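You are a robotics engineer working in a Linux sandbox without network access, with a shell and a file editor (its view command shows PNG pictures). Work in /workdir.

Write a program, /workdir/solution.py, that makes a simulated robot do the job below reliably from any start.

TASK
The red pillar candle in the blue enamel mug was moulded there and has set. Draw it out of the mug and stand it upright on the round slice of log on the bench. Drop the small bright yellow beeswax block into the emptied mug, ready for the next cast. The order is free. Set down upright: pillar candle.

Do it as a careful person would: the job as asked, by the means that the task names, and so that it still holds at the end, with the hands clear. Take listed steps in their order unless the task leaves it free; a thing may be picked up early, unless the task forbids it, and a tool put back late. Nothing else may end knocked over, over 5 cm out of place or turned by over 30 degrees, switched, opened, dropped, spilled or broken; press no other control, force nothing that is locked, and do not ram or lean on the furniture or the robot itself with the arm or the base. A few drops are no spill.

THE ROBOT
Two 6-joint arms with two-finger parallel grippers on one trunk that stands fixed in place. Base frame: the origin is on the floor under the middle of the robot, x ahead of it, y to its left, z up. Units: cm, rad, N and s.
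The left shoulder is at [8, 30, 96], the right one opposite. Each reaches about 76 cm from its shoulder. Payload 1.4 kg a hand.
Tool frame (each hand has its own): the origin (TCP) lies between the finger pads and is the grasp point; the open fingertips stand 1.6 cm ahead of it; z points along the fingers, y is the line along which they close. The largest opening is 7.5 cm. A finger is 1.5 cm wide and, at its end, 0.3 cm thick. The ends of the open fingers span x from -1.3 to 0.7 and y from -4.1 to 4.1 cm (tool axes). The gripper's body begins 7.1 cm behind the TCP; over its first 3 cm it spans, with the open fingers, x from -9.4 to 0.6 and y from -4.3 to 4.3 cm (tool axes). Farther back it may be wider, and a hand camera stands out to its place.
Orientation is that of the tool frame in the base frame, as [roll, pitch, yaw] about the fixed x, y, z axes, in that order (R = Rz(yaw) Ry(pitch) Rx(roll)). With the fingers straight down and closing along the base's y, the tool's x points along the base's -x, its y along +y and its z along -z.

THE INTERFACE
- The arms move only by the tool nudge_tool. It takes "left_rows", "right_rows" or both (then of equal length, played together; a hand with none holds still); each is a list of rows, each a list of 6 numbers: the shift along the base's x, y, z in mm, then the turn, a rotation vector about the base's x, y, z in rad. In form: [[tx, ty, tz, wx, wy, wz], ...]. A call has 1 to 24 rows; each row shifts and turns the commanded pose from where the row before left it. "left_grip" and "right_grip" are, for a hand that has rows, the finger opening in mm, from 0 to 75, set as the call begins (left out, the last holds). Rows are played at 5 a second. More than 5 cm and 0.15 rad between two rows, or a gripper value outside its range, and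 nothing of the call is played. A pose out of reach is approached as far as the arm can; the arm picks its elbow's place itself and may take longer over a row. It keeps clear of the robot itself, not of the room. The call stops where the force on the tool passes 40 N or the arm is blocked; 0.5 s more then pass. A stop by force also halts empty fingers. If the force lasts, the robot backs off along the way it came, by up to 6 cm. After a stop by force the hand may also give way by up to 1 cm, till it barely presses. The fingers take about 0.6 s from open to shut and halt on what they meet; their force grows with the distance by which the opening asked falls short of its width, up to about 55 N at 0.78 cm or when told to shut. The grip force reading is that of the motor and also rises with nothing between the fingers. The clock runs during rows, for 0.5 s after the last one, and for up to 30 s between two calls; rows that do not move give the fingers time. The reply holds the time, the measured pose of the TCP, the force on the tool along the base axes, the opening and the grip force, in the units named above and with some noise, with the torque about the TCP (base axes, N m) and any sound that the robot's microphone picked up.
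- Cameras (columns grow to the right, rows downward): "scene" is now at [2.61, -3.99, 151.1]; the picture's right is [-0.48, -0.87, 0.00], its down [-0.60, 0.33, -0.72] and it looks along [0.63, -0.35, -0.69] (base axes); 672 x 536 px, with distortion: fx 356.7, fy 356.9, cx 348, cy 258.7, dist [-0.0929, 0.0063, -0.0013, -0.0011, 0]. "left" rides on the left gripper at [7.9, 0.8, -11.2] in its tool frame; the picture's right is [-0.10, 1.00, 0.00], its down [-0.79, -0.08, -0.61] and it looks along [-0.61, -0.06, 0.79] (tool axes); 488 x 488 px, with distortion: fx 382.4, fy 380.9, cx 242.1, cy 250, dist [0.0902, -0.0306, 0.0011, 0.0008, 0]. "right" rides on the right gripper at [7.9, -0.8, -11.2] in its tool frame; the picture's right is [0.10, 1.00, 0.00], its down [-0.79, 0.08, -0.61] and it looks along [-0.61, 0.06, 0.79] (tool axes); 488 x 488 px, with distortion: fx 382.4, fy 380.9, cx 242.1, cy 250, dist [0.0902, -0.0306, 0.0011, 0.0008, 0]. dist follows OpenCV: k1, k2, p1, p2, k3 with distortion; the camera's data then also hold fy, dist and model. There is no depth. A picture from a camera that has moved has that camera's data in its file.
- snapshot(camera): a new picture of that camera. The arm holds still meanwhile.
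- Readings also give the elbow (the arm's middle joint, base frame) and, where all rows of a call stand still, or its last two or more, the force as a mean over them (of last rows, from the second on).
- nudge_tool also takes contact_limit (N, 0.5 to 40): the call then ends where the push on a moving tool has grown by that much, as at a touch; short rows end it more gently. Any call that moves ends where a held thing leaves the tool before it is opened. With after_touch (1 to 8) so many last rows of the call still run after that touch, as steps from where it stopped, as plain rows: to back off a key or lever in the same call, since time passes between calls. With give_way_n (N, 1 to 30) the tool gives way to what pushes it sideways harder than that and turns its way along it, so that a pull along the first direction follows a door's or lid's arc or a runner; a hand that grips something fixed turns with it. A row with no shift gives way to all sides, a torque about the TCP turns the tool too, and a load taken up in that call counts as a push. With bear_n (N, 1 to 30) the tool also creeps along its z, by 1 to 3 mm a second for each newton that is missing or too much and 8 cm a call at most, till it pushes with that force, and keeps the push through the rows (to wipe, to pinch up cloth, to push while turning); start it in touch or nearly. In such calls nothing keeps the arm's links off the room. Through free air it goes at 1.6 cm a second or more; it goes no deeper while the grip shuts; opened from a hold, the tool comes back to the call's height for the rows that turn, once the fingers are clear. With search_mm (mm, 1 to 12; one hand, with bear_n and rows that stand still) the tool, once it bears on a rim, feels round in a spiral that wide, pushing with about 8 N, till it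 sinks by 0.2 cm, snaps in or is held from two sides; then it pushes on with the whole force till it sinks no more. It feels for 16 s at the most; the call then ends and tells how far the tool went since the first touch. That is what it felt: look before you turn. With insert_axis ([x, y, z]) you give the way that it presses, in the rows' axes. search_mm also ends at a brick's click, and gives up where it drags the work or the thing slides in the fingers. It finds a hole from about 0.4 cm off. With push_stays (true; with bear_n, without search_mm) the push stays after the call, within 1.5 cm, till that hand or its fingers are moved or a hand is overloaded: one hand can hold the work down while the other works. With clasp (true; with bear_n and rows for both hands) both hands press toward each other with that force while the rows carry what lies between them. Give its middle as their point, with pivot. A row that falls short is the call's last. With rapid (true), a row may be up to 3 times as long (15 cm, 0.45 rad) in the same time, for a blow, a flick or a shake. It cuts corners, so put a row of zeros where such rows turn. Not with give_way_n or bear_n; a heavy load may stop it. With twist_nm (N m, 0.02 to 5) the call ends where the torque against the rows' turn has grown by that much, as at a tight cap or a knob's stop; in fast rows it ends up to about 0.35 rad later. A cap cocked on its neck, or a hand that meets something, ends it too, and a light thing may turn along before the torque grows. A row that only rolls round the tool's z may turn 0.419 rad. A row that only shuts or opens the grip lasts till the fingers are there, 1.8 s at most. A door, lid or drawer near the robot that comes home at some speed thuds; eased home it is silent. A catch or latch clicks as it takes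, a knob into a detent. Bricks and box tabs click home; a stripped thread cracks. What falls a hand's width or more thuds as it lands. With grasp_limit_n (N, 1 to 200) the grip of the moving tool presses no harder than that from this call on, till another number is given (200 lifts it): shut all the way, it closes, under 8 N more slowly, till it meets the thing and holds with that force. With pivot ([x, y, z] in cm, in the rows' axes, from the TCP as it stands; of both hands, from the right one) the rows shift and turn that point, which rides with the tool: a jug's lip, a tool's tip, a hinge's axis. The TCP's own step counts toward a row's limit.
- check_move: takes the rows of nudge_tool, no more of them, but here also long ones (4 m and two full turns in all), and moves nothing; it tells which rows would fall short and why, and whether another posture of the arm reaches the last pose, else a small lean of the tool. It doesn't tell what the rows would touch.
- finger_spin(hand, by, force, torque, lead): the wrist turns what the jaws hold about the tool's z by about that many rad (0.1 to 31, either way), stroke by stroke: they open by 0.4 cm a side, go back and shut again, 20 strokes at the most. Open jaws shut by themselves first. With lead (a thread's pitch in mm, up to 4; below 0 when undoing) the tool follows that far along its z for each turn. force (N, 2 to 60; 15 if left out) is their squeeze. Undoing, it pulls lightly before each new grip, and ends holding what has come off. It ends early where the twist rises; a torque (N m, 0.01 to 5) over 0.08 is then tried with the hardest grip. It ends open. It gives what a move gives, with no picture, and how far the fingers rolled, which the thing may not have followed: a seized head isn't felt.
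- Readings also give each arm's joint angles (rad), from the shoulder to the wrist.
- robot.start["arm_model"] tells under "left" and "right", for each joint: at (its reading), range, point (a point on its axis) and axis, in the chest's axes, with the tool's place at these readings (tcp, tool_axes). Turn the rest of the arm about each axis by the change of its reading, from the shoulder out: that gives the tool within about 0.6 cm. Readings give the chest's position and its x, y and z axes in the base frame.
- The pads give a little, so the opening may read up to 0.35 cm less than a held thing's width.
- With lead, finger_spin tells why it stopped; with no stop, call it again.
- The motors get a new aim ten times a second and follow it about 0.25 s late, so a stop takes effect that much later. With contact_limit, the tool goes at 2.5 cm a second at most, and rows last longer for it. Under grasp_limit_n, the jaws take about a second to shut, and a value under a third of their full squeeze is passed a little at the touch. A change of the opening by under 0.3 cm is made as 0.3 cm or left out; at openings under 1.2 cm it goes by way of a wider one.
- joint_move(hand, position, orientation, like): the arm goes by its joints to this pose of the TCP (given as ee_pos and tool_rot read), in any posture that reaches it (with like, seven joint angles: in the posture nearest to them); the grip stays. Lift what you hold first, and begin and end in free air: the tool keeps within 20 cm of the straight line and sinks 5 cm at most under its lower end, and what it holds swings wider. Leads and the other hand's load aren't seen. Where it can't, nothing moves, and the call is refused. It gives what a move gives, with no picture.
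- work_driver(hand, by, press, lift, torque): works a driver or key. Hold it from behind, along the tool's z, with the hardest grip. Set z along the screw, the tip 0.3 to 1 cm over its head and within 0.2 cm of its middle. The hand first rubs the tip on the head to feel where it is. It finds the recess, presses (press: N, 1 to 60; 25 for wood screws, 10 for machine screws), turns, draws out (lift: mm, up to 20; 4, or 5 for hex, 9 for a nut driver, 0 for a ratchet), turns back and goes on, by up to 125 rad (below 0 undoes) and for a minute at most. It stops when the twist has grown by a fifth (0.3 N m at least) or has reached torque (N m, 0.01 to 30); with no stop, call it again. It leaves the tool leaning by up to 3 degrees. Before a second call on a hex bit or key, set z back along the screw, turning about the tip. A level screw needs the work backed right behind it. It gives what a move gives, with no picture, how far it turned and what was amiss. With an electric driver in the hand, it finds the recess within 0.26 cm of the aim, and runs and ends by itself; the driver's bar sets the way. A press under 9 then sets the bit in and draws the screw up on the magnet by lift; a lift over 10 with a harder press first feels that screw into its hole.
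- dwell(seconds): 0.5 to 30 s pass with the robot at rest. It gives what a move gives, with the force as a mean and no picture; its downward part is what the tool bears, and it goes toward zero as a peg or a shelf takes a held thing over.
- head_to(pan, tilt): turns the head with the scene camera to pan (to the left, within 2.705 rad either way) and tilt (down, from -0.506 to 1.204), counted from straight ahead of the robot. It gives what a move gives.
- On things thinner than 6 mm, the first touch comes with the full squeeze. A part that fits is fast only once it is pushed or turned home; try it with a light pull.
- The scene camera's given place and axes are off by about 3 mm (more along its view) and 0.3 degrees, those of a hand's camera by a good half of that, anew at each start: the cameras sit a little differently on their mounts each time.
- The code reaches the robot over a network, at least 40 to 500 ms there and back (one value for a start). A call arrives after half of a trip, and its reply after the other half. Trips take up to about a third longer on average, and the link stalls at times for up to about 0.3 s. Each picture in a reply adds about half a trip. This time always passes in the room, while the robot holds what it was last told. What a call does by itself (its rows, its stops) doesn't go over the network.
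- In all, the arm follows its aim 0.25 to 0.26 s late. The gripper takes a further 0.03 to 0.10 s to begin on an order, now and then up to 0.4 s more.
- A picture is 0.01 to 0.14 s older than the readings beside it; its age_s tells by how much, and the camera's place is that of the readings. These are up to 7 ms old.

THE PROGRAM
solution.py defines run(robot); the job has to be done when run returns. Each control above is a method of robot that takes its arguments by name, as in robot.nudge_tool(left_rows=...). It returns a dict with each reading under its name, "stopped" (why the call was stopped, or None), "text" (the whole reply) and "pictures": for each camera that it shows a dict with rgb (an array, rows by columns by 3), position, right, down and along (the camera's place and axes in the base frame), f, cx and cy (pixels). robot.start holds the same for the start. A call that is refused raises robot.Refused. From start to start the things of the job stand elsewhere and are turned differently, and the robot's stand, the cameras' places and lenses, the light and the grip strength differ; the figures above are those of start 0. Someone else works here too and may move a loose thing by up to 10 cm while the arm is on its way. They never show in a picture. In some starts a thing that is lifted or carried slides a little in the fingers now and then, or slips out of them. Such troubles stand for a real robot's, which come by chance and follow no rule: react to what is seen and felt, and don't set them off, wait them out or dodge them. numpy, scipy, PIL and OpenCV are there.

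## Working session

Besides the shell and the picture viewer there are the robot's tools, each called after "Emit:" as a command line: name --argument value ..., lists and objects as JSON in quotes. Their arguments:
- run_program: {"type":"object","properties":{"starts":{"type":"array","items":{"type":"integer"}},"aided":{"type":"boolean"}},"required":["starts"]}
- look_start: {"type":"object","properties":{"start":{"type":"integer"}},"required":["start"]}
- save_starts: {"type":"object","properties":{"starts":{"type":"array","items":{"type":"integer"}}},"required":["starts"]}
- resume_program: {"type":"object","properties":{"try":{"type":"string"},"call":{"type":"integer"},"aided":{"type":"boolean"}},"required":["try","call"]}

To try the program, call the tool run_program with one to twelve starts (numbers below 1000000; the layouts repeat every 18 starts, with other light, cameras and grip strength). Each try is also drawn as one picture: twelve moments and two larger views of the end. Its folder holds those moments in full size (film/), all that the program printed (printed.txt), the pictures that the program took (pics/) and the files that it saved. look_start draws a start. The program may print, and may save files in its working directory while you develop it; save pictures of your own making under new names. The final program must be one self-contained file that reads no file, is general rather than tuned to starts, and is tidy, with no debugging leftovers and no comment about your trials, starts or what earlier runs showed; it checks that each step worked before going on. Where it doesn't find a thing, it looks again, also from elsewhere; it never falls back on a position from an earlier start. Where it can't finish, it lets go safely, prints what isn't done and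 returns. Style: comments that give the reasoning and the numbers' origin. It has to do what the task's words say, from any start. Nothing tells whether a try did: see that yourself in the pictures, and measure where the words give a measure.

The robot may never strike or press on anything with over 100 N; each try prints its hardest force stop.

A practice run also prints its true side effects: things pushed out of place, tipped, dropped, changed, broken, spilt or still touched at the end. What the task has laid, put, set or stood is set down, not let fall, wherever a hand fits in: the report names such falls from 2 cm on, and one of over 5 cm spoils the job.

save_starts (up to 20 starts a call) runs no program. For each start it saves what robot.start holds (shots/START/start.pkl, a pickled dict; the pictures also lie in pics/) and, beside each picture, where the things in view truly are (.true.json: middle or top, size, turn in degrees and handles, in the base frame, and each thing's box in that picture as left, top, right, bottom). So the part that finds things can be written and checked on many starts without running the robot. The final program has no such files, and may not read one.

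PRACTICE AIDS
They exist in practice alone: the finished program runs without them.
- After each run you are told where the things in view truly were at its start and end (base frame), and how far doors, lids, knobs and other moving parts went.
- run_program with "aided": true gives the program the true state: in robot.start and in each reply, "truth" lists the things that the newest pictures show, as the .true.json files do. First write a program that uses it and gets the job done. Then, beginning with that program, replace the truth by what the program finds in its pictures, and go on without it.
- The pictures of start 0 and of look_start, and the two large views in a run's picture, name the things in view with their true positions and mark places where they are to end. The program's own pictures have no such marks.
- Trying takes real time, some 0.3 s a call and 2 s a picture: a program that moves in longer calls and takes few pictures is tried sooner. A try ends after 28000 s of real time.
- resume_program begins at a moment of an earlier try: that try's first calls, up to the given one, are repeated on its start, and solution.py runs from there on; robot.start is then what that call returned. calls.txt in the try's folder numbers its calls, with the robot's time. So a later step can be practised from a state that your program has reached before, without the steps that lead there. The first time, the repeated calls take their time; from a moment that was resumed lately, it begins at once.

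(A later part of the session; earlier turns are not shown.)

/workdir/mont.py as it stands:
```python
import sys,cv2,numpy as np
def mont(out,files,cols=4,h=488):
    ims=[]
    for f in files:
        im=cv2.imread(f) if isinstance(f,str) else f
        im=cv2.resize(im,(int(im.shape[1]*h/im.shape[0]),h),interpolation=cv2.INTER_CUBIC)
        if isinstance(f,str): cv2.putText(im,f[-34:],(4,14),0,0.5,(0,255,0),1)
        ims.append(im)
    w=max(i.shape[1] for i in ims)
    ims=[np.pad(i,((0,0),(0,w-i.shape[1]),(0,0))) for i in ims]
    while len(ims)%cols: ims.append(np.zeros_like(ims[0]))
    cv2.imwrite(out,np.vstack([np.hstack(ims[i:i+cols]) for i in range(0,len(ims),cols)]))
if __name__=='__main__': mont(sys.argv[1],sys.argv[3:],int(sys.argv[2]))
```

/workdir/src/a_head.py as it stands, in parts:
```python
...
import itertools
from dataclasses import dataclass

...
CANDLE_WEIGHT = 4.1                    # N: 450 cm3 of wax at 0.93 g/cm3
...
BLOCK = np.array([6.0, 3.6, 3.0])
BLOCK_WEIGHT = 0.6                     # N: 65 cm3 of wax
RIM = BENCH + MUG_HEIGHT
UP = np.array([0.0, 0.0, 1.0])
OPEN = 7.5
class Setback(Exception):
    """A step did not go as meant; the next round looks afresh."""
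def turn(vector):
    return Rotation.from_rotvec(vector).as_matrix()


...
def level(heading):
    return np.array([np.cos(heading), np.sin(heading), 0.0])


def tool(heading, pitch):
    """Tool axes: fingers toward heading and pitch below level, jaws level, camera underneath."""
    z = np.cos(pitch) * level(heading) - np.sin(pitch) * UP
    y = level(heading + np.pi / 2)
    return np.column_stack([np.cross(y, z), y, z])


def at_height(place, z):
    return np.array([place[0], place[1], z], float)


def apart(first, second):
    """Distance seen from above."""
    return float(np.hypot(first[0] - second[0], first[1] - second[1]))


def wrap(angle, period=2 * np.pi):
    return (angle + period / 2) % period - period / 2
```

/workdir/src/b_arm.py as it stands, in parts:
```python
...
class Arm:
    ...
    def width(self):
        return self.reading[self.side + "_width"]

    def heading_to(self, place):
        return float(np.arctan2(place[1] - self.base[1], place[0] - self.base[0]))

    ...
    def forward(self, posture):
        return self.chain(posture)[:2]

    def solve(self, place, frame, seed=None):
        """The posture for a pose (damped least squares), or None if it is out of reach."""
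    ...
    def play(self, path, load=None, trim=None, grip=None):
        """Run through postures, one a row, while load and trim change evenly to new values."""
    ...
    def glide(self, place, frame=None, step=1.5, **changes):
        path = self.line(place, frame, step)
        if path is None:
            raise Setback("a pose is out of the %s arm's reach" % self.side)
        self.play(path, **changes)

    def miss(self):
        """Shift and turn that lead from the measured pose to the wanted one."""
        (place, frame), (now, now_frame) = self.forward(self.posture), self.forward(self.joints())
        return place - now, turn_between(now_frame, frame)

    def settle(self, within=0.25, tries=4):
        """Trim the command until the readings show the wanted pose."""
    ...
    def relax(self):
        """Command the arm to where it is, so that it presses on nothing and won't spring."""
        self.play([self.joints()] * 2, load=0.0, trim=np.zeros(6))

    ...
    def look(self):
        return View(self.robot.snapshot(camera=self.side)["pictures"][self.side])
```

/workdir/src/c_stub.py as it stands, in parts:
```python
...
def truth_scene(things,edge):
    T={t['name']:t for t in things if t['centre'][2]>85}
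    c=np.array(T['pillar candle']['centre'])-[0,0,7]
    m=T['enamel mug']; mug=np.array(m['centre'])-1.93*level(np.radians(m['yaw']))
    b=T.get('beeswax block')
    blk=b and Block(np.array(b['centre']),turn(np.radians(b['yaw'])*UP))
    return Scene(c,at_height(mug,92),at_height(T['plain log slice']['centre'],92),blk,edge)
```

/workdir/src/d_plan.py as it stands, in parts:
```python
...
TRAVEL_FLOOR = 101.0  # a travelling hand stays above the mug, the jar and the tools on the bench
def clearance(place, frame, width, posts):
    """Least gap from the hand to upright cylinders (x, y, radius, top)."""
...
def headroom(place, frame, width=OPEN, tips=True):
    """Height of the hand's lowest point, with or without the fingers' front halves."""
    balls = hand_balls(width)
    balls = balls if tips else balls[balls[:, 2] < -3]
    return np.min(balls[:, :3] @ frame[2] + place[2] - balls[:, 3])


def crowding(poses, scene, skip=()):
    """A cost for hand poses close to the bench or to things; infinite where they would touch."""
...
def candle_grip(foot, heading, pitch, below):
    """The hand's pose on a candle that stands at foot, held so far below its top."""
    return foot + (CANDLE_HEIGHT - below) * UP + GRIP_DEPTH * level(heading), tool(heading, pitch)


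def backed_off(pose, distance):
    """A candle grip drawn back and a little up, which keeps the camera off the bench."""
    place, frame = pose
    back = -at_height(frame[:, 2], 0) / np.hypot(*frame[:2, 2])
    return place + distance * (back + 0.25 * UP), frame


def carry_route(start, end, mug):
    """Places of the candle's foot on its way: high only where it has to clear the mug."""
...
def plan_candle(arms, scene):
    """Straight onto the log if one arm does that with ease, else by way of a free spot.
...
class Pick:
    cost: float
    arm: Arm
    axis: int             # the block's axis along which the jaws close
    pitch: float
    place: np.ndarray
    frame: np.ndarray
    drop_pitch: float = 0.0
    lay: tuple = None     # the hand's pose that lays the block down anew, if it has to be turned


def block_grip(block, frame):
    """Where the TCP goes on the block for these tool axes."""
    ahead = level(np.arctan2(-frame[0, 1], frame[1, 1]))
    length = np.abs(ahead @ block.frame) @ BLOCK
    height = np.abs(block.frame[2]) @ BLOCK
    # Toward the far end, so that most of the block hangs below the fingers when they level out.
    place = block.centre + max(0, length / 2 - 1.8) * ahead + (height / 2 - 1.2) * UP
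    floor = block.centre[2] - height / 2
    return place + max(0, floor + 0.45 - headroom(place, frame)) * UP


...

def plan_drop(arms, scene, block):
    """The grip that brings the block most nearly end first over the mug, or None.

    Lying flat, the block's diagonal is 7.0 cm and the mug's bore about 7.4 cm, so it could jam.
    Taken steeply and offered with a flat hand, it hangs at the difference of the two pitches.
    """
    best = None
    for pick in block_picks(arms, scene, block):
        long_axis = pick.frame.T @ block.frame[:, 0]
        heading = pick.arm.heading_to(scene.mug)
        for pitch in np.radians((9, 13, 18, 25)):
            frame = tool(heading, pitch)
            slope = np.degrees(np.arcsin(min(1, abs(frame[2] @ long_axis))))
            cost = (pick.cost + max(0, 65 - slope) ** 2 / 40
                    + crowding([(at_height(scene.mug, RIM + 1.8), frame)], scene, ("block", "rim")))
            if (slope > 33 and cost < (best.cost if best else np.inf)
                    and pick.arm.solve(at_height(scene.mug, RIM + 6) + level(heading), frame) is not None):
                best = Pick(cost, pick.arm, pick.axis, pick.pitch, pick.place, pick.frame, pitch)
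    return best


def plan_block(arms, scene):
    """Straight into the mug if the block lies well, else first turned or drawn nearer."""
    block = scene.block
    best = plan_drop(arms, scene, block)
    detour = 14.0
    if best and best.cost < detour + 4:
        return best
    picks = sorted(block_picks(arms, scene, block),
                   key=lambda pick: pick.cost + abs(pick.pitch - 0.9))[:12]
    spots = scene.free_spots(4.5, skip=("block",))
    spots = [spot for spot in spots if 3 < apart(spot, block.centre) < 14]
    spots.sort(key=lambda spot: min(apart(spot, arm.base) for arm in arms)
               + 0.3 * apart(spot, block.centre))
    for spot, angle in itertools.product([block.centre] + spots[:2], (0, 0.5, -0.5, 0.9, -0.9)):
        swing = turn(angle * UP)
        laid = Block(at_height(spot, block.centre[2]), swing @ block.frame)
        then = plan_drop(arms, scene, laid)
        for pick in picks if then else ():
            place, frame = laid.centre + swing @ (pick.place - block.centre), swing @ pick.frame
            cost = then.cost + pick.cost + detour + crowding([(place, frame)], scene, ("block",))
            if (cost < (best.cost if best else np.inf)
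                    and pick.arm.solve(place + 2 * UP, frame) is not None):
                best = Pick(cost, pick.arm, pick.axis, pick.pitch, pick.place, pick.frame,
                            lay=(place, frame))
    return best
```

```bash
cd /workdir; python3 - <<'EOF'
s=open('src/d_plan.py').read()
a=s.index('def block_grip('); b=s.index('def plan_drop(')
s=s[:a]+'''def block_grip(block, frame, along):
    """Where the TCP goes on the block: along is 1 toward its far end, -1 toward its near end."""
    ahead = level(np.arctan2(-frame[0, 1], frame[1, 1]))
    length = np.abs(ahead @ block.frame) @ BLOCK
    height = np.abs(block.frame[2]) @ BLOCK
    place = block.centre + along * max(0, length / 2 - 1.8) * ahead + (height / 2 - 1.2) * UP
    floor = block.centre[2] - height / 2
    return place + max(0, floor + 0.45 - headroom(place, frame)) * UP


def block_picks(arms, scene, block, along):
    """All the grips that reach the block."""
    for arm, axis, sign in itertools.product(arms, range(3), (1, -1)):
        across = sign * block.frame[:, axis]
        heading = np.arctan2(-across[0], across[1])
        aside = wrap(heading - arm.heading_to(block.centre))
        if abs(across[2]) > 0.5 or abs(aside) > 1.65 or apart(block.centre, arm.base) > 70:
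            continue
        # Across the arm's line the reach is short; leaning the jaws by 11 degrees adds 4 cm.
        leans = (0, 0.2) if abs(aside) > 0.7 else (0,)
        for lean, pitch in itertools.product(leans, np.radians(range(38, 80, 4))):
            frame = turn(-np.sign(aside) * lean * level(heading)) @ tool(heading, pitch)
            place = block_grip(block, frame, along)
            if arm.solve(place + 0.7 * level(arm.heading_to(place)), frame) is None:
                continue
            near = crowding([(place - d * frame[:, 2], frame) for d in (0, 3, 7)], scene, ("block",))
            if near < np.inf:
                yield Pick(near + 20 * lean + abs(aside), arm, axis, along, pitch, place, frame)


'''+s[b:]
s=s.replace("""    axis: int             # the block's axis along which the jaws close
""","""    axis: int             # the block's axis along which the jaws close
    along: int
""")
s=s.replace("for pick in block_picks(arms, scene, block):\n        long_axis","for pick in block_picks(arms, scene, block, along=1):\n        long_axis")
s=s.replace("best = Pick(cost, pick.arm, pick.axis, pick.pitch, pick.place, pick.frame, pitch)","best = replace(pick, cost=cost, drop_pitch=pitch)")
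s=s.replace("""    picks = sorted(block_picks(arms, scene, block),
                   key=lambda pick: pick.cost + abs(pick.pitch - 0.9))[:12]""","""    picks = [pick for along in (0, -1) for pick in block_picks(arms, scene, block, along)]
    picks = sorted(picks, key=lambda pick: pick.cost - pick.along + abs(pick.pitch - 1))[:16]""")
s=s.replace("""best = Pick(cost, pick.arm, pick.axis, pick.pitch, pick.place, pick.frame,
                            lay=(place, frame))""","best = replace(pick, cost=cost, lay=(place, frame))")
s=s.replace("""    Taken steeply and offered with a flat hand, it hangs at the difference of the two pitches.
""","""    Taken steeply by its far end and offered with a flat hand, it hangs below the fingers at the
    difference of the two pitches.
""")
open('src/d_plan.py','w').write(s)
s=open('src/a_head.py').read().replace("import dataclass","import dataclass, replace");open('src/a_head.py','w').write(s)
EOF
python3 t4.py | sed 's/^\([0-9]*\):.*||/\1/'
cat > src/e_job.py <<'EOF'


# ---------------------------------------------------------------------------- the job

class Job:
    def __init__(self, robot):
        self.robot = robot
        self.arms = [Arm(robot, "left"), Arm(robot, "right")]
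        self.scene = None

    # Getting about

    @staticmethod
    def tucked(arm, heading, height=109.0):
        """A folded posture that can swing about in front of the bench."""
        return arm.solve(at_height(arm.base + 32 * level(heading), height), tool(heading, 0.7))

    def travel(self, arm, goal):
        """Go to a posture by the joints: directly if that is clear, else folded up in between."""
        ends = [arm.forward(arm.posture), arm.forward(goal)]
        posts = self.scene.posts() if self.scene else []
        floor = min([TRAVEL_FLOOR] + [headroom(*end) for end in ends]) - 0.5
        gap = min([3.0] + [clearance(*end, OPEN, posts) for end in ends]) - 0.3
        first, last = (arm.heading_to(place) for place, _ in ends)
        for stops in ([], [self.tucked(arm, last)], [self.tucked(arm, first)],
                      [self.tucked(arm, first), self.tucked(arm, last)],
                      [self.tucked(arm, first, 120), self.tucked(arm, last, 120)]):
            stops = [arm.posture, *stops, goal]
            path = [step for pair in zip(stops, stops[1:]) for step in arm.arc(*pair)]
            if all(headroom(*pose) > floor and clearance(*pose, OPEN, posts) > gap
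                   for pose in map(arm.forward, path)):
                break
        arm.play(path, trim=np.zeros(6))

    @staticmethod
    def raised(arm, place, frame):
        """A posture over this pose with the hand at travelling height, drawn in as reach needs."""
        place = place + max(0, TRAVEL_FLOOR - headroom(place, frame)) * UP
        for inward in range(25):
            posture = arm.solve(place - inward * level(arm.heading_to(place)), frame)
            if posture is not None:
                return posture
        raise Setback("the %s arm finds no way up" % arm.side)

    def approach(self, arm, place, frame):
        self.travel(arm, self.raised(arm, place, frame))
        arm.glide(place, frame, step=2.5)
        arm.settle(0.5)

    def park(self, arm):
        """Swing the arm outward, where it hides nothing from the head camera."""
        goal = self.tucked(arm, 0.6 * np.sign(arm.base[1]))
        if np.abs(goal - arm.posture).max() > 0.01:
            self.travel(arm, goal)

    def withdraw(self, arm, place, frame):
        """Draw the open hand back to this pose, then rise to travelling height."""
        arm.glide(place, frame)
        arm.play(arm.arc(arm.posture, self.raised(arm, place, frame)))

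    # The candle

    def move_candle(self):
        plan = plan_candle(self.arms, self.scene)
        if plan is None:
            raise Setback("no arm can carry the candle to the log")
        arm, foot = plan.arm, self.scene.candle
        heading = plan.headings[0]
        grip = candle_grip(foot, heading, plan.pitch, plan.below)
        self.approach(arm, *backed_off(grip, 11))
        for distance in (6.5, 3.5, 0):
            self.note('candle', arm, arm.look())
            arm.glide(*backed_off(grip, distance), step=1)
            arm.settle()
        self.note('candle', arm, arm.look())
        arm.grip(0)
        self.note('candle held', arm, arm.look())
        try:
            arm.play([arm.posture] * 5, load=CANDLE_WEIGHT)
            route = carry_route(foot, plan.target, self.scene.mug)
            for z in np.linspace(foot[2], route[0][2], int((route[0][2] - foot[2]) / 3) + 2)[1:]:
                arm.glide(*candle_grip(at_height(foot, z), heading, plan.pitch, plan.below), step=0.8)
                arm.settle(0.5, 2)
                self.note('candle held', arm, arm.look())
            self.note('scene', arm, self.robot.snapshot(camera='scene'))
            path = [arm.posture]
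            for spot, heading in zip(route, np.linspace(*plan.headings, len(route))):
                path.append(arm.solve(*candle_grip(spot, heading, plan.pitch, plan.below), path[-1]))
            arm.play(path)
            arm.settle(0.4)
            self.note('candle held', arm, arm.look())
            self.note('scene', arm, self.robot.snapshot(camera='scene'))
            grip = candle_grip(plan.target, heading, plan.pitch, plan.below)
            arm.glide(grip[0] + 0.8 * UP, step=0.6)
            arm.settle(0.3)
            arm.glide(grip[0] - 0.4 * UP, step=0.4)
            arm.play([arm.posture] * 8, load=0.0, trim=np.zeros(6))
            self.note('candle down', arm, arm.look())
            arm.relax()
        finally:
            arm.grip(OPEN)
            self.note('candle free', arm, arm.look())
            self.withdraw(arm, *backed_off(arm.forward(arm.posture), 9))

    # The block

    def move_block(self):
        plan = plan_block(self.arms, self.scene)
        if plan is None:
            raise Setback("no arm can take the block")
        arm, block = plan.arm, self.scene.block
        print('block plan', plan)
        self.approach(arm, plan.place - 7.5 * plan.frame[:, 2], plan.frame)
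        for distance in (4, 0):
            self.note('block', arm, arm.look())
            arm.glide(plan.place - distance * plan.frame[:, 2], step=1)
            arm.settle()
        self.note('block', arm, arm.look())
        arm.grip(0)
        self.note('block held', arm, arm.look())
        if plan.lay:
            try:
                arm.glide(plan.place - 1.5 * plan.frame[:, 2], step=0.8, load=BLOCK_WEIGHT)
                arm.glide(plan.lay[0] + 1.2 * UP, plan.lay[1])
                arm.settle(0.3)
                arm.glide(plan.lay[0] - 0.2 * UP, step=0.5, load=0.0)
                arm.relax()
            finally:
                arm.grip(OPEN)
                place, frame = arm.forward(arm.posture)
                self.withdraw(arm, place - 5 * frame[:, 2], frame)
            return
        mug = self.scene.mug
        heading = arm.heading_to(mug)
        frame = tool(heading, plan.drop_pitch)
        corners = (np.array(list(itertools.product((-.5, .5), repeat=3))) * BLOCK @ block.frame.T
                   + block.centre - plan.place) @ plan.frame
        try:
            arm.glide(at_height(plan.place, RIM + 6.5), tool(arm.heading_to(plan.place), plan.drop_pitch + 0.15), load=BLOCK_WEIGHT)
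            arm.glide(at_height(mug, RIM + 6.5) - 7 * level(heading), tool(heading, plan.drop_pitch + 0.15))
            arm.settle(0.4)
            self.note('mug', arm, arm.look())
            self.note('scene', arm, self.robot.snapshot(camera='scene'))
            shift, depth = offer(corners @ frame.T, heading)
            low = -(corners @ frame[2]).min()
            arm.glide(at_height(mug, RIM + low + 1) + shift, frame)
            arm.settle()
            self.note('mug', arm, arm.look())
            arm.glide(at_height(mug, RIM + depth) + shift, frame, step=0.6)
            arm.settle(0.3, 1)
            self.note('mug', arm, arm.look())
        finally:
            arm.grip(OPEN)
            arm.play([arm.posture], load=0.0)
            self.note('dropped', arm, arm.look())
            place, frame = arm.forward(arm.posture)
            self.withdraw(arm, place + 3 * UP - 3 * level(heading), frame)


def offer(corners, heading):
    """Where the TCP goes over the mug, given the held block's corners about it.

    Returns its shift from the mug's axis and its height over the rim: as low as leaves the part
    of the block that is inside no longer than 4.6 cm, of the 6.4 cm that the bore offers a thing
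    of its width. The fingers themselves stay 0.5 cm above the rim.
    """
    shares = np.linspace(0, 1, 21)[:, None]
    points = np.vstack([a + shares * (b - a) for a, b in itertools.combinations(corners, 2)])
    for height in np.arange(1.7, 6, 0.2):
        inside = points[points[:, 2] < max(0.3 - height, points[:, 2].min() + 1)]
        ahead, aside = inside @ level(heading), inside @ level(heading + np.pi / 2)
        if np.ptp(ahead) < 4.6:
            break
    return -((ahead.max() + ahead.min()) * level(heading)
             + (aside.max() + aside.min()) * level(heading + np.pi / 2)) / 2, height
EOF
cat > src/z_aided.py <<'EOF'

import pickle
np.set_printoptions(precision=2,suppress=True,linewidth=170)
class Rec:
    def __init__(s,r): s.r=r; s.start=r.start; s.T={}; s.last=None; s.upd(r.start); s.n=0
    def upd(s,o):
        for t in o.get('truth',[]):
            if t['centre'][2]>85 or t['name']!='beeswax block': s.T[t['name']]=t
    def __getattr__(s,n):
        if n=='Refused': return s.r.Refused
        def f(**k):
            o=getattr(s.r,n)(**k); s.upd(o); s.n+=1
            if n=='snapshot': s.last=o
            if o.get('stopped'): print('   STOP',s.n,o['stopped'])
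            if 'sound' in o.get('text','').lower() or 'heard' in o.get('text','').lower(): print('   SND',[l for l in o['text'].split('\n') if 'sound' in l.lower() or 'heard' in l.lower()])
            return o
        return f
def run(robot):
    r=Rec(robot); job=Job(r); log=[]
    def note(tag,arm,v):
        pic=list(r.last['pictures'].items())[0]
        log.append(dict(tag=tag,side=arm and arm.side,cam=pic[0],pic=pic[1],truth=dict(r.T),fresh=[t['name'] for t in r.last['truth']],pose=arm and arm.pose(),width=arm and arm.width()))
        c=r.T.get('pillar candle'); b=r.T.get('beeswax block'); m=r.T.get('enamel mug')
        print(r.n,tag,*( (arm.side[0],arm.pose()[0],'miss',arm.miss()[0],np.degrees(np.linalg.norm(arm.miss()[1])).round(1),'w',arm.width()) if arm else ()),'C',c['centre'],c['tilt'],'M',m['centre'],'B',b and (b['centre'],b['yaw'],b['tilt']),'L',r.T['plain log slice']['centre'][:2])
    job.note=note
    for arm in job.arms: job.park(arm)
    r.head_to(pan=-0.1,tilt=0.75)
    try:
      for i in range(7):
        note('survey',None,r.snapshot(camera='scene'))
        edge=r.T['wicked candle jar']['centre'][0]-10 if 'electric branding iron' not in r.T else r.T['electric branding iron']['centre'][0]-29.2
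        job.scene=sc=truth_scene(list(r.T.values()),edge)
        if r.T['pillar candle']['tilt']>20: print('FALLEN');break
        try:
            if apart(sc.candle,sc.log)>2: job.move_candle()
            elif apart(sc.block.centre,sc.mug)>3: job.move_block()
            else: print('DONE'); break
        except Setback as e: print('setback',e)
        for arm in job.arms: job.park(arm)
    finally:
      pickle.dump(log,open('log.pkl','wb'))
EOF
cat src/{a_head,b_arm,c_stub,d_plan,e_job,z_aided}.py > solution.py
```

```text
0 r c=5 ax1 p=78 lean=11 drop=18  0.2s
1 r c=27 ax1 p=46 lean=0 drop=0 lay [ 59.5 -20. ] 29; r c=11 ax1 p=58 lean=0 drop=13  1.8s
2 r c=17 ax1 p=54 lean=0 drop=13  0.9s
3 r c=13 ax1 p=58 lean=0 drop=9  0.1s
4 r c=11 ax1 p=58 lean=0 drop=13  1.0s
5 r c=6 ax1 p=78 lean=-11 drop=18  0.2s
6 r c=6 ax1 p=74 lean=11 drop=13  0.7s
7 r c=8 ax1 p=70 lean=-11 drop=13  0.1s
8 r c=6 ax1 p=78 lean=-11 drop=18  0.2s
9 r c=7 ax1 p=78 lean=-11 drop=18  1.4s
10  0.1s
11 r c=8 ax1 p=70 lean=-11 drop=13  0.1s
12 r c=6 ax1 p=78 lean=-11 drop=18  1.0s
13 NONE 1.0s
14 NONE 0.8s
15 r c=9 ax1 p=62 lean=0 drop=13  0.1s
16 r c=4 ax1 p=70 lean=0 drop=13  0.7s
17 r c=24 ax0 p=58 lean=0 drop=0 lay [ 59.5 -28. ] 52; r c=9 ax1 p=66 lean=11 drop=13  1.9s
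```

Emit:
run_program --starts '[0,3]' --aided true

```text
start 0: the program ran to its end; ended at 103 s after 65 calls; force stops 0; side effects: none; picture: runs/007_start0/film.png
truly, at the start (base frame, cm): pillar candle middle [58.0, -23.1, 99.6], turned -90.0 degrees; plain log slice middle [59.9, -5.5, 92.7], turned 13.0 degrees; beeswax block middle [55.1, -35.5, 93.5], turned -56.0 degrees; enamel mug middle [59.9, -23.1, 96.3], turned 0.0 degrees; wicked candle jar middle [55.0, 12.9, 95.5], turned -90.0 degrees; old horseshoe middle [54.7, -58.0, 92.5], turned -90.0 degrees
truly, at the end (base frame, cm): pillar candle middle [60.3, -4.8, 100.4], turned -77.0 degrees; plain log slice middle [59.9, -5.5, 92.7], turned 13.0 degrees; beeswax block middle [55.1, -35.5, 93.5], turned -56.0 degrees; birdhouse front middle [55.0, 58.0, 92.9], turned 2.0 degrees; old horseshoe middle [54.7, -58.0, 92.5], turned -90.0 degrees; enamel mug middle [59.9, -23.1, 96.3], turned 0.0 degrees; wicked candle jar middle [55.0, 12.9, 95.5], turned -90.0 degrees; wire wheel switch middle [67.0, -70.0, 95.0], turned to -0.0 degrees (shut 0.0, open 50.0)
truly, parts that move: wire wheel switch turns from 0 (shut) to 50 (open) degrees: -0 at the start, -0 to -0 on the way, -0 at the end; tumbler lid turns from 0 (shut) to 100 (open) degrees: -0 at the start, -0 to -0 on the way, -0 at the end; branding iron switch turns from 0 (shut) to 50 (open) degrees: -0 at the start, -0 to -0 on the way, -0 at the end; tumbler switch turns from 0 (shut) to 50 (open) degrees: 0 at the start, 0 to 0 on the way, 0 at the end; craft drawer slides from 0 (shut) to 420 (open) mm: 0 at the start, 0 to 0 on the way, 0 at the end; wax melter dial turns from 0 (shut) to 90 (open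) degrees: 0 at the start, 0 to 0 on the way, 0 at the end; wax spigot turns from 0 (shut) to 80 (open) degrees: 0 at the start, 0 to 0 on the way, 0 at the end
of the right arm's reach
51 survey C [60.3, -4.8, 100.4] 0 M [59.9, -23.1, 96.3] B ([55.1, -35.5, 93.5], -56.0, 0) L [59.9, -5.5]
block plan Pick(cost=np.float64(5.490833105643816), arm=<<run_path>.Arm object at 0x7f7c8a1bc550>, axis=1, along=1, pitch=np.float64(1.361356816555577), place=array([ 55.77, -36.49,  94.93]), frame=array([[-0.51,  0.81,  0.28],
       [ 0.83,  0.55, -0.06],
       [-0.2 ,  0.2 , -0.96]]), drop_pitch=np.float64(0.3141592653589793), lay=None)
setback a pose is out of the right arm's reach
54 survey C [60.3, -4.8, 100.4] 0 M [59.9, -23.1, 96.3] B ([55.1, -35.5, 93.5], -56.0, 0) L [59.9, -5.5]
block plan Pick(cost=np.float64(5.490833105643816), arm=<<run_path>.Arm object at 0x7f7c8a1bc550>, axis=1, along=1, pitch=np.float64(1.361356816555577), place=array([ 55.77, -36.49,  94.93]), frame=array([[-0.51,  0.81,  0.28],
       [ 0.83,  0.55, -0.06],
       [-0.2 ,  0.2 , -0.96]]), drop_pitch=np.float64(0.3141592653589793), lay=None)
setback a pose is out of the right arm's reach
57 survey C [60.3, -4.8, 100.4] 0 M [59.9, -23.1, 96.3] B ([55.1, -35.5, 93.5], -56.0, 0) L [59.9, -5.5]
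block plan Pick(cost=np.float64(5.490833105643816), arm=<<run_path>.Arm object at 0x7f7c8a1bc550>, axis=1, along=1, pitch=np.float64(1.361356816555577), place=array([ 55.77, -36.49,  94.93]), frame=array([[-0.51,  0.81,  0.28],
       [ 0.83,  0.55, -0.06],
       [-0.2 ,  0.2 , -0.96]]), drop_pitch=np.float64(0.3141592653589793), lay=None)
setback a pose is out of the right arm's reach
60 survey C [60.3, -4.8, 100.4] 0 M [59.9, -23.1, 96.3] B ([55.1, -35.5, 93.5], -56.0, 0) L [59.9, -5.5]
block plan Pick(cost=np.float64(5.490833105643816), arm=<<run_path>.Arm object at 0x7f7c8a1bc550>, axis=1, along=1, pitch=np.float64(1.361356816555577), place=array([ 55.77, -36.49,  94.93]), frame=array([[-0.51,  0.81,  0.28],
       [ 0.83,  0.55, -0.06],
       [-0.2 ,  0.2 , -0.96]]), drop_pitch=np.float64(0.3141592653589793), lay=None)
setback a pose is out of the right arm's reach
63 survey C [60.3, -4.8, 100.4] 0 M [59.9, -23.1, 96.3] B ([55.1, -35.5, 93.5], -56.0, 0) L [59.9, -5.5]
block plan Pick(cost=np.float64(5.490833105643816), arm=<<run_path>.Arm object at 0x7f7c8a1bc550>, axis=1, along=1, pitch=np.float64(1.361356816555577), place=array([ 55.77, -36.49,  94.93]), frame=array([[-0.51,  0.81,  0.28],
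       [ 0.83,  0.55, -0.06],
       [-0.2 ,  0.2 , -0.96]]), drop_pitch=np.float64(0.3141592653589793), lay=None)
setback a pose is out of the right arm's reach

start 3: the program ran to its end; ended at 110 s after 76 calls; force stops 0; side effects: none; picture: runs/007_start3/film.png
truly, at the start (base frame, cm): pillar candle middle [68.0, 4.6, 99.6], turned -90.0 degrees; plain log slice middle [63.7, 16.9, 92.7], turned -124.0 degrees; beeswax block middle [59.7, -23.1, 93.5], turned 43.0 degrees; wicked candle jar middle [65.0, 40.6, 95.5], turned -90.0 degrees; enamel mug middle [69.9, 4.6, 96.3], turned 0.0 degrees
truly, at the end (base frame, cm): pillar candle middle [63.6, 16.7, 100.4], turned -81.0 degrees; plain log slice middle [63.7, 16.9, 92.7], turned -124.0 degrees; beeswax block middle [68.2, 4.6, 95.6], turned 6.0 degrees; wicked candle jar middle [65.0, 40.6, 95.5], turned -90.0 degrees; old horseshoe middle [64.7, -48.0, 92.5], turned -90.0 degrees; birdhouse front middle [65.0, 68.0, 92.9], turned 2.0 degrees
truly, parts that move: wax spigot turns from 0 (shut) to 80 (open) degrees: 0 at the start, 0 to 0 on the way, 0 at the end; wax melter dial turns from 0 (shut) to 90 (open) degrees: 0 at the start, 0 to 0 on the way, 0 at the end; craft drawer slides from 0 (shut) to 420 (open) mm: 0 at the start, 0 to 0 on the way, 0 at the end; tumbler lid turns from 0 (shut) to 100 (open) degrees: -0 at the start, -0 to -0 on the way, -0 at the end; branding iron switch turns from 0 (shut) to 50 (open) degrees: -0 at the start, -0 to -0 on the way, -0 at the end; wire wheel switch turns from 0 (shut) to 50 (open) degrees: -0 at the start, -0 to -0 on the way, -0 at the end; tumbler switch turns from 0 (shut) to 50 (open) degrees: 0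 at the start, 0 to 0 on the way, 0 at the end
2 scene l [ 64.53  16.64 106.55] miss [-0.02  0.05  0.13] 0.3 w 6.22 C [63.6, 16.9, 102.5] 1 M [69.9, 4.7, 96.3] B ([59.7, -23.1, 93.5], 43.0, 0) L [63.7, 16.9]
40 candle down l [ 64.49  16.64 104.11] miss [-0.04  0.07 -0.47] 0.6 w 6.19 C [63.6, 16.7, 100.4] 0 M [69.9, 4.7, 96.3] B ([59.7, -23.1, 93.5], 43.0, 0) L [63.7, 16.9]
43 candle free l [ 64.46  16.54 104.2 ] miss [0.04 0.1  0.05] 0.1 w 7.5 C [63.6, 16.7, 100.4] 0 M [69.9, 4.7, 96.3] B ([59.7, -23.1, 93.5], 43.0, 0) L [63.7, 16.9]
47 survey C [63.6, 16.7, 100.4] 0 M [69.9, 4.7, 96.3] B ([59.7, -23.1, 93.5], 43.0, 0) L [63.7, 16.9]
block plan Pick(cost=np.float64(12.761129989284427), arm=<<run_path>.Arm object at 0x7fdaffef8410>, axis=1, along=1, pitch=np.float64(1.0122909661567112), place=array([ 60.58, -22.28,  94.07]), frame=array([[-0.62, -0.68,  0.39],
       [-0.58,  0.73,  0.36],
       [-0.53,  0.  , -0.85]]), drop_pitch=np.float64(0.15707963267948966), lay=None)
50 block r [ 57.51 -25.19 100.82] miss [ 0.16  0.24 -0.35] 0.5 w 7.5 C [63.6, 16.7, 100.4] 0 M [69.9, 4.7, 96.3] B ([59.7, -23.1, 93.5], 43.0, 0) L [63.7, 16.9]
53 block r [ 59.09 -23.73  97.38] miss [-0.05  0.05  0.1 ] 0.2 w 7.5 C [63.6, 16.7, 100.4] 0 M [69.9, 4.7, 96.3] B ([59.7, -23.1, 93.5], 43.0, 0) L [63.7, 16.9]
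57 block r [ 60.54 -22.25  94.31] miss [ 0.07 -0.02 -0.18] 0.1 w 7.5 C [63.6, 16.7, 100.4] 0 M [69.9, 4.7, 96.3] B ([59.7, -23.1, 93.5], 43.0, 0) L [63.7, 16.9]
59 block held r [ 59.85 -21.7   94.15] miss [ 0.75 -0.61 -0.03] 1.9 w 3.55 C [63.6, 16.7, 100.4] 0 M [69.9, 4.7, 96.3] B ([59.1, -22.6, 93.5], 48.0, 0) L [63.7, 16.9]
63 mug r [ 61.8    1.36 106.92] miss [ 0.04 -0.07  0.13] 0.3 w 3.55 C [63.6, 16.7, 100.4] 0 M [69.9, 4.7, 96.3] B ([61.7, 0.6, 104.7], 35.0, 41) L [63.7, 16.9]
64 scene r [ 61.8    1.36 106.92] miss [ 0.04 -0.07  0.13] 0.3 w 3.55 C [63.6, 16.7, 100.4] 0 M [69.9, 4.7, 96.3] B ([61.7, 0.6, 104.7], 35.0, 41) L [63.7, 16.9]
66 mug r [ 68.89   5.39 106.06] miss [ 0.15 -0.    0.01] 0.2 w 3.55 C [63.6, 16.7, 100.4] 0 M [69.9, 4.7, 96.3] B ([68.9, 4.8, 103.6], 37.0, 49) L [63.7, 16.9]
69 mug r [ 69.09   5.46 102.71] miss [-0.04 -0.13  0.08] 0.5 w 3.55 C [63.6, 16.7, 100.4] 0 M [69.9, 4.7, 96.3] B ([69.1, 4.9, 100.2], 37.0, 49) L [63.7, 16.9]
72 dropped r [ 69.08   5.3  102.71] miss [-0.02  0.    0.07] 0.3 w 7.5 C [63.6, 16.7, 100.4] 0 M [70.6, 6.0, 96.3] B ([68.2, 4.6, 95.6], 95.0, 90) L [63.7, 16.9]
76 survey C [63.6, 16.7, 100.4] 0 M [70.5, 6.1, 96.3] B ([68.2, 4.6, 95.6], 6.0, 90) L [63.7, 16.9]
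DONE
```

```bash
cd /workdir; head -32 runs/007_start0/printed.txt | cut -c1-150; head -16 runs/007_start3/printed.txt | cut -c1-150; cat > sheet.py <<'EOF'
import sys,pickle,cv2,numpy as np
from mont import mont
ims=[]
for run in sys.argv[3:]:
  for i,e in enumerate(pickle.load(open(run+'/log.pkl','rb'))):
    if any(e['tag'].startswith(t) for t in sys.argv[2].split(',')):
        im=np.ascontiguousarray(e['pic']['rgb'][...,::-1])
        if e['cam']=='scene': im=np.ascontiguousarray(im[60:400,160:500])
        else: im=np.ascontiguousarray(im[::-1,::-1])
        cv2.putText(im,f"{run[-8:]} {i} {e['tag']}",(4,20),0,0.6,(0,255,0),2); ims.append(im)
mont('pics/z.png',ims,int(sys.argv[1]),320)
EOF
python3 sheet.py 6 candle,block,mug,drop,scene runs/007_start3
```

```text
4 survey C [58.0, -23.1, 99.6] 0 M [59.9, -23.1, 96.3] B ([55.1, -35.5, 93.5], -56.0, 0) L [59.9, -5.5]
7 candle r [ 47.71 -24.32 106.38] miss [ 0.19 -0.07 -0.36] 0.4 w 7.51 C [58.0, -23.1, 99.6] 0 M [59.9, -23.1, 96.3] B ([55.1, -35.5, 93.5], -56.0, 0) 
10 candle r [ 52.4  -23.76 105.11] miss [-0.05 -0.11 -0.17] 0.3 w 7.51 C [58.0, -23.1, 99.6] 0 M [59.9, -23.1, 96.3] B ([55.1, -35.5, 93.5], -56.0, 0)
12 candle r [ 55.22 -23.42 104.24] miss [ 0.11  0.   -0.11] 0.3 w 7.51 C [58.0, -23.1, 99.6] 0 M [59.9, -23.1, 96.3] B ([55.1, -35.5, 93.5], -56.0, 0)
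14 candle r [ 58.72 -22.93 103.42] miss [ 0.11 -0.1  -0.13] 0.3 w 7.51 C [58.0, -23.1, 99.6] 0 M [59.9, -23.1, 96.3] B ([55.1, -35.5, 93.5], -56.0, 0)
16 candle held r [ 58.77 -22.94 103.47] miss [ 0.07 -0.12 -0.19] 0.3 w 6.32 C [58.0, -23.0, 99.6] 0 M [59.9, -23.1, 96.3] B ([55.1, -35.5, 93.5], -56.
19 candle held r [ 59.01 -22.94 105.46] miss [-0.21 -0.09  0.26] 0.5 w 6.32 C [58.2, -22.9, 101.4] 0 M [59.9, -23.1, 96.3] B ([55.1, -35.5, 93.5], -56
22 candle held r [ 58.94 -22.82 107.91] miss [-0.15 -0.19  0.24] 0.5 w 6.32 C [58.2, -22.9, 103.9] 1 M [59.9, -23.1, 96.3] B ([55.1, -35.5, 93.5], -56
24 candle held r [ 58.87 -22.93 110.78] miss [-0.09 -0.08 -0.23] 0.4 w 6.32 C [58.2, -22.9, 106.8] 0 M [59.9, -23.1, 96.3] B ([55.1, -35.5, 93.5], -56
28 candle held r [ 58.79 -22.99 112.79] miss [-0.01  0.01  0.08] 0.2 w 6.32 C [58.0, -23.1, 108.8] 1 M [59.9, -23.1, 96.3] B ([55.1, -35.5, 93.5], -56
29 scene r [ 58.79 -22.99 112.79] miss [-0.01  0.01  0.08] 0.2 w 6.32 C [58.0, -23.1, 108.8] 1 M [59.9, -23.1, 96.3] B ([55.1, -35.5, 93.5], -56.0, 0)
32 candle held r [ 60.78  -5.17 106.39] miss [-0.11 -0.02  0.3 ] 0.2 w 6.23 C [59.9, -5.2, 101.5] 1 M [59.9, -23.1, 96.3] B ([55.1, -35.5, 93.5], -56.
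33 scene r [ 60.78  -5.17 106.39] miss [-0.11 -0.02  0.3 ] 0.2 w 6.23 C [59.9, -5.2, 101.5] 1 M [59.9, -23.1, 96.3] B ([55.1, -35.5, 93.5], -56.0, 0) 
41 candle down r [ 60.74  -5.1  105.19] miss [-0.11 -0.06 -1.48] 2.0 w 6.23 C [60.0, -5.0, 100.5] 3 M [59.9, -23.1, 96.3] B ([55.1, -35.5, 93.5], -56.
44 candle free r [ 60.82  -5.21 105.26] miss [-0.07  0.1  -0.04] 0.2 w 7.51 C [60.3, -4.8, 100.4] 0 M [59.9, -23.1, 96.3] B ([55.1, -35.5, 93.5], -56.
48 survey C [60.3, -4.8, 100.4] 0 M [59.9, -23.1, 96.3] B ([55.1, -35.5, 93.5], -56.0, 0) L [59.9, -5.5]
block plan Pick(cost=np.float64(5.490833105643816), arm=<<run_path>.Arm object at 0x7f7c8a1bc550>, axis=1, along=1, pitch=np.float64(1.361356816555577
       [ 0.83,  0.55, -0.06],
       [-0.2 ,  0.2 , -0.96]]), drop_pitch=np.float64(0.3141592653589793), lay=None)
setback a pose is out of the right arm's reach
51 survey C [60.3, -4.8, 100.4] 0 M [59.9, -23.1, 96.3] B ([55.1, -35.5, 93.5], -56.0, 0) L [59.9, -5.5]
block plan Pick(cost=np.float64(5.490833105643816), arm=<<run_path>.Arm object at 0x7f7c8a1bc550>, axis=1, along=1, pitch=np.float64(1.361356816555577
       [ 0.83,  0.55, -0.06],
       [-0.2 ,  0.2 , -0.96]]), drop_pitch=np.float64(0.3141592653589793), lay=None)
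setback a pose is out of the right arm's reach
54 survey C [60.3, -4.8, 100.4] 0 M [59.9, -23.1, 96.3] B ([55.1, -35.5, 93.5], -56.0, 0) L [59.9, -5.5]
block plan Pick(cost=np.float64(5.490833105643816), arm=<<run_path>.Arm object at 0x7f7c8a1bc550>, axis=1, along=1, pitch=np.float64(1.361356816555577
       [ 0.83,  0.55, -0.06],
       [-0.2 ,  0.2 , -0.96]]), drop_pitch=np.float64(0.3141592653589793), lay=None)
setback a pose is out of the right arm's reach
57 survey C [60.3, -4.8, 100.4] 0 M [59.9, -23.1, 96.3] B ([55.1, -35.5, 93.5], -56.0, 0) L [59.9, -5.5]
block plan Pick(cost=np.float64(5.490833105643816), arm=<<run_path>.Arm object at 0x7f7c8a1bc550>, axis=1, along=1, pitch=np.float64(1.361356816555577
4 survey C [68.0, 4.6, 99.6] 0 M [69.9, 4.6, 96.3] B ([59.7, -23.1, 93.5], 43.0, 0) L [63.7, 16.9]
8 candle l [ 58.56   8.57 106.15] miss [ 0.06 -0.06 -0.05] 0.3 w 7.5 C [68.0, 4.6, 99.6] 0 M [69.9, 4.6, 96.3] B ([59.7, -23.1, 93.5], 43.0, 0) L [63.
11 candle l [ 62.7    6.81 104.98] miss [ 0.02 -0.03 -0.13] 0.2 w 7.5 C [68.0, 4.6, 99.6] 0 M [69.9, 4.6, 96.3] B ([59.7, -23.1, 93.5], 43.0, 0) L [63
13 candle l [ 65.44   5.65 104.29] miss [ 0.08 -0.05 -0.14] 0.2 w 7.5 C [68.0, 4.6, 99.6] 0 M [69.9, 4.6, 96.3] B ([59.7, -23.1, 93.5], 43.0, 0) L [63
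15 candle l [ 68.79   4.34 103.41] miss [-0.04 -0.   -0.12] 0.2 w 7.5 C [68.0, 4.6, 99.6] 0 M [69.9, 4.6, 96.3] B ([59.7, -23.1, 93.5], 43.0, 0) L [63
17 candle held l [ 68.76   4.19 103.46] miss [-0.02  0.15 -0.16] 0.2 w 6.22 C [68.0, 4.7, 99.6] 0 M [69.9, 4.6, 96.3] B ([59.7, -23.1, 93.5], 43.0, 0)
20 candle held l [ 68.79   4.12 105.5 ] miss [-0.08  0.12  0.2 ] 0.4 w 6.22 C [68.1, 4.6, 101.4] 0 M [69.9, 4.6, 96.3] B ([59.7, -23.1, 93.5], 43.0, 0
22 candle held l [ 68.76   4.2  108.39] miss [-0.03  0.1  -0.33] 0.8 w 6.22 C [68.0, 4.6, 104.3] 0 M [69.9, 4.6, 96.3] B ([59.7, -23.1, 93.5], 43.0, 0
25 candle held l [ 68.68   4.23 110.98] miss [ 0.05  0.07 -0.48] 0.5 w 6.22 C [67.9, 4.6, 106.9] 0 M [69.9, 4.6, 96.3] B ([59.7, -23.1, 93.5], 43.0, 0
27 candle held l [ 68.61   4.2  113.02] miss [ 0.09  0.05 -0.13] 0.4 w 6.22 C [67.9, 4.6, 108.9] 0 M [69.9, 4.6, 96.3] B ([59.7, -23.1, 93.5], 43.0, 0
28 scene l [ 68.61   4.2  113.02] miss [ 0.09  0.05 -0.13] 0.4 w 6.22 C [67.9, 4.6, 108.9] 0 M [69.9, 4.6, 96.3] B ([59.7, -23.1, 93.5], 43.0, 0) L [6
31 candle held l [ 64.53  16.64 106.55] miss [-0.02  0.05  0.13] 0.3 w 6.22 C [63.6, 16.9, 102.5] 1 M [69.9, 4.7, 96.3] B ([59.7, -23.1, 93.5], 43.0, 
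32 scene l [ 64.53  16.64 106.55] miss [-0.02  0.05  0.13] 0.3 w 6.22 C [63.6, 16.9, 102.5] 1 M [69.9, 4.7, 96.3] B ([59.7, -23.1, 93.5], 43.0, 0) L [
40 candle down l [ 64.49  16.64 104.11] miss [-0.04  0.07 -0.47] 0.6 w 6.19 C [63.6, 16.7, 100.4] 0 M [69.9, 4.7, 96.3] B ([59.7, -23.1, 93.5], 43.0, 
43 candle free l [ 64.46  16.54 104.2 ] miss [0.04 0.1  0.05] 0.1 w 7.5 C [63.6, 16.7, 100.4] 0 M [69.9, 4.7, 96.3] B ([59.7, -23.1, 93.5], 43.0, 0) L
47 survey C [63.6, 16.7, 100.4] 0 M [69.9, 4.7, 96.3] B ([59.7, -23.1, 93.5], 43.0, 0) L [63.7, 16.9]
```

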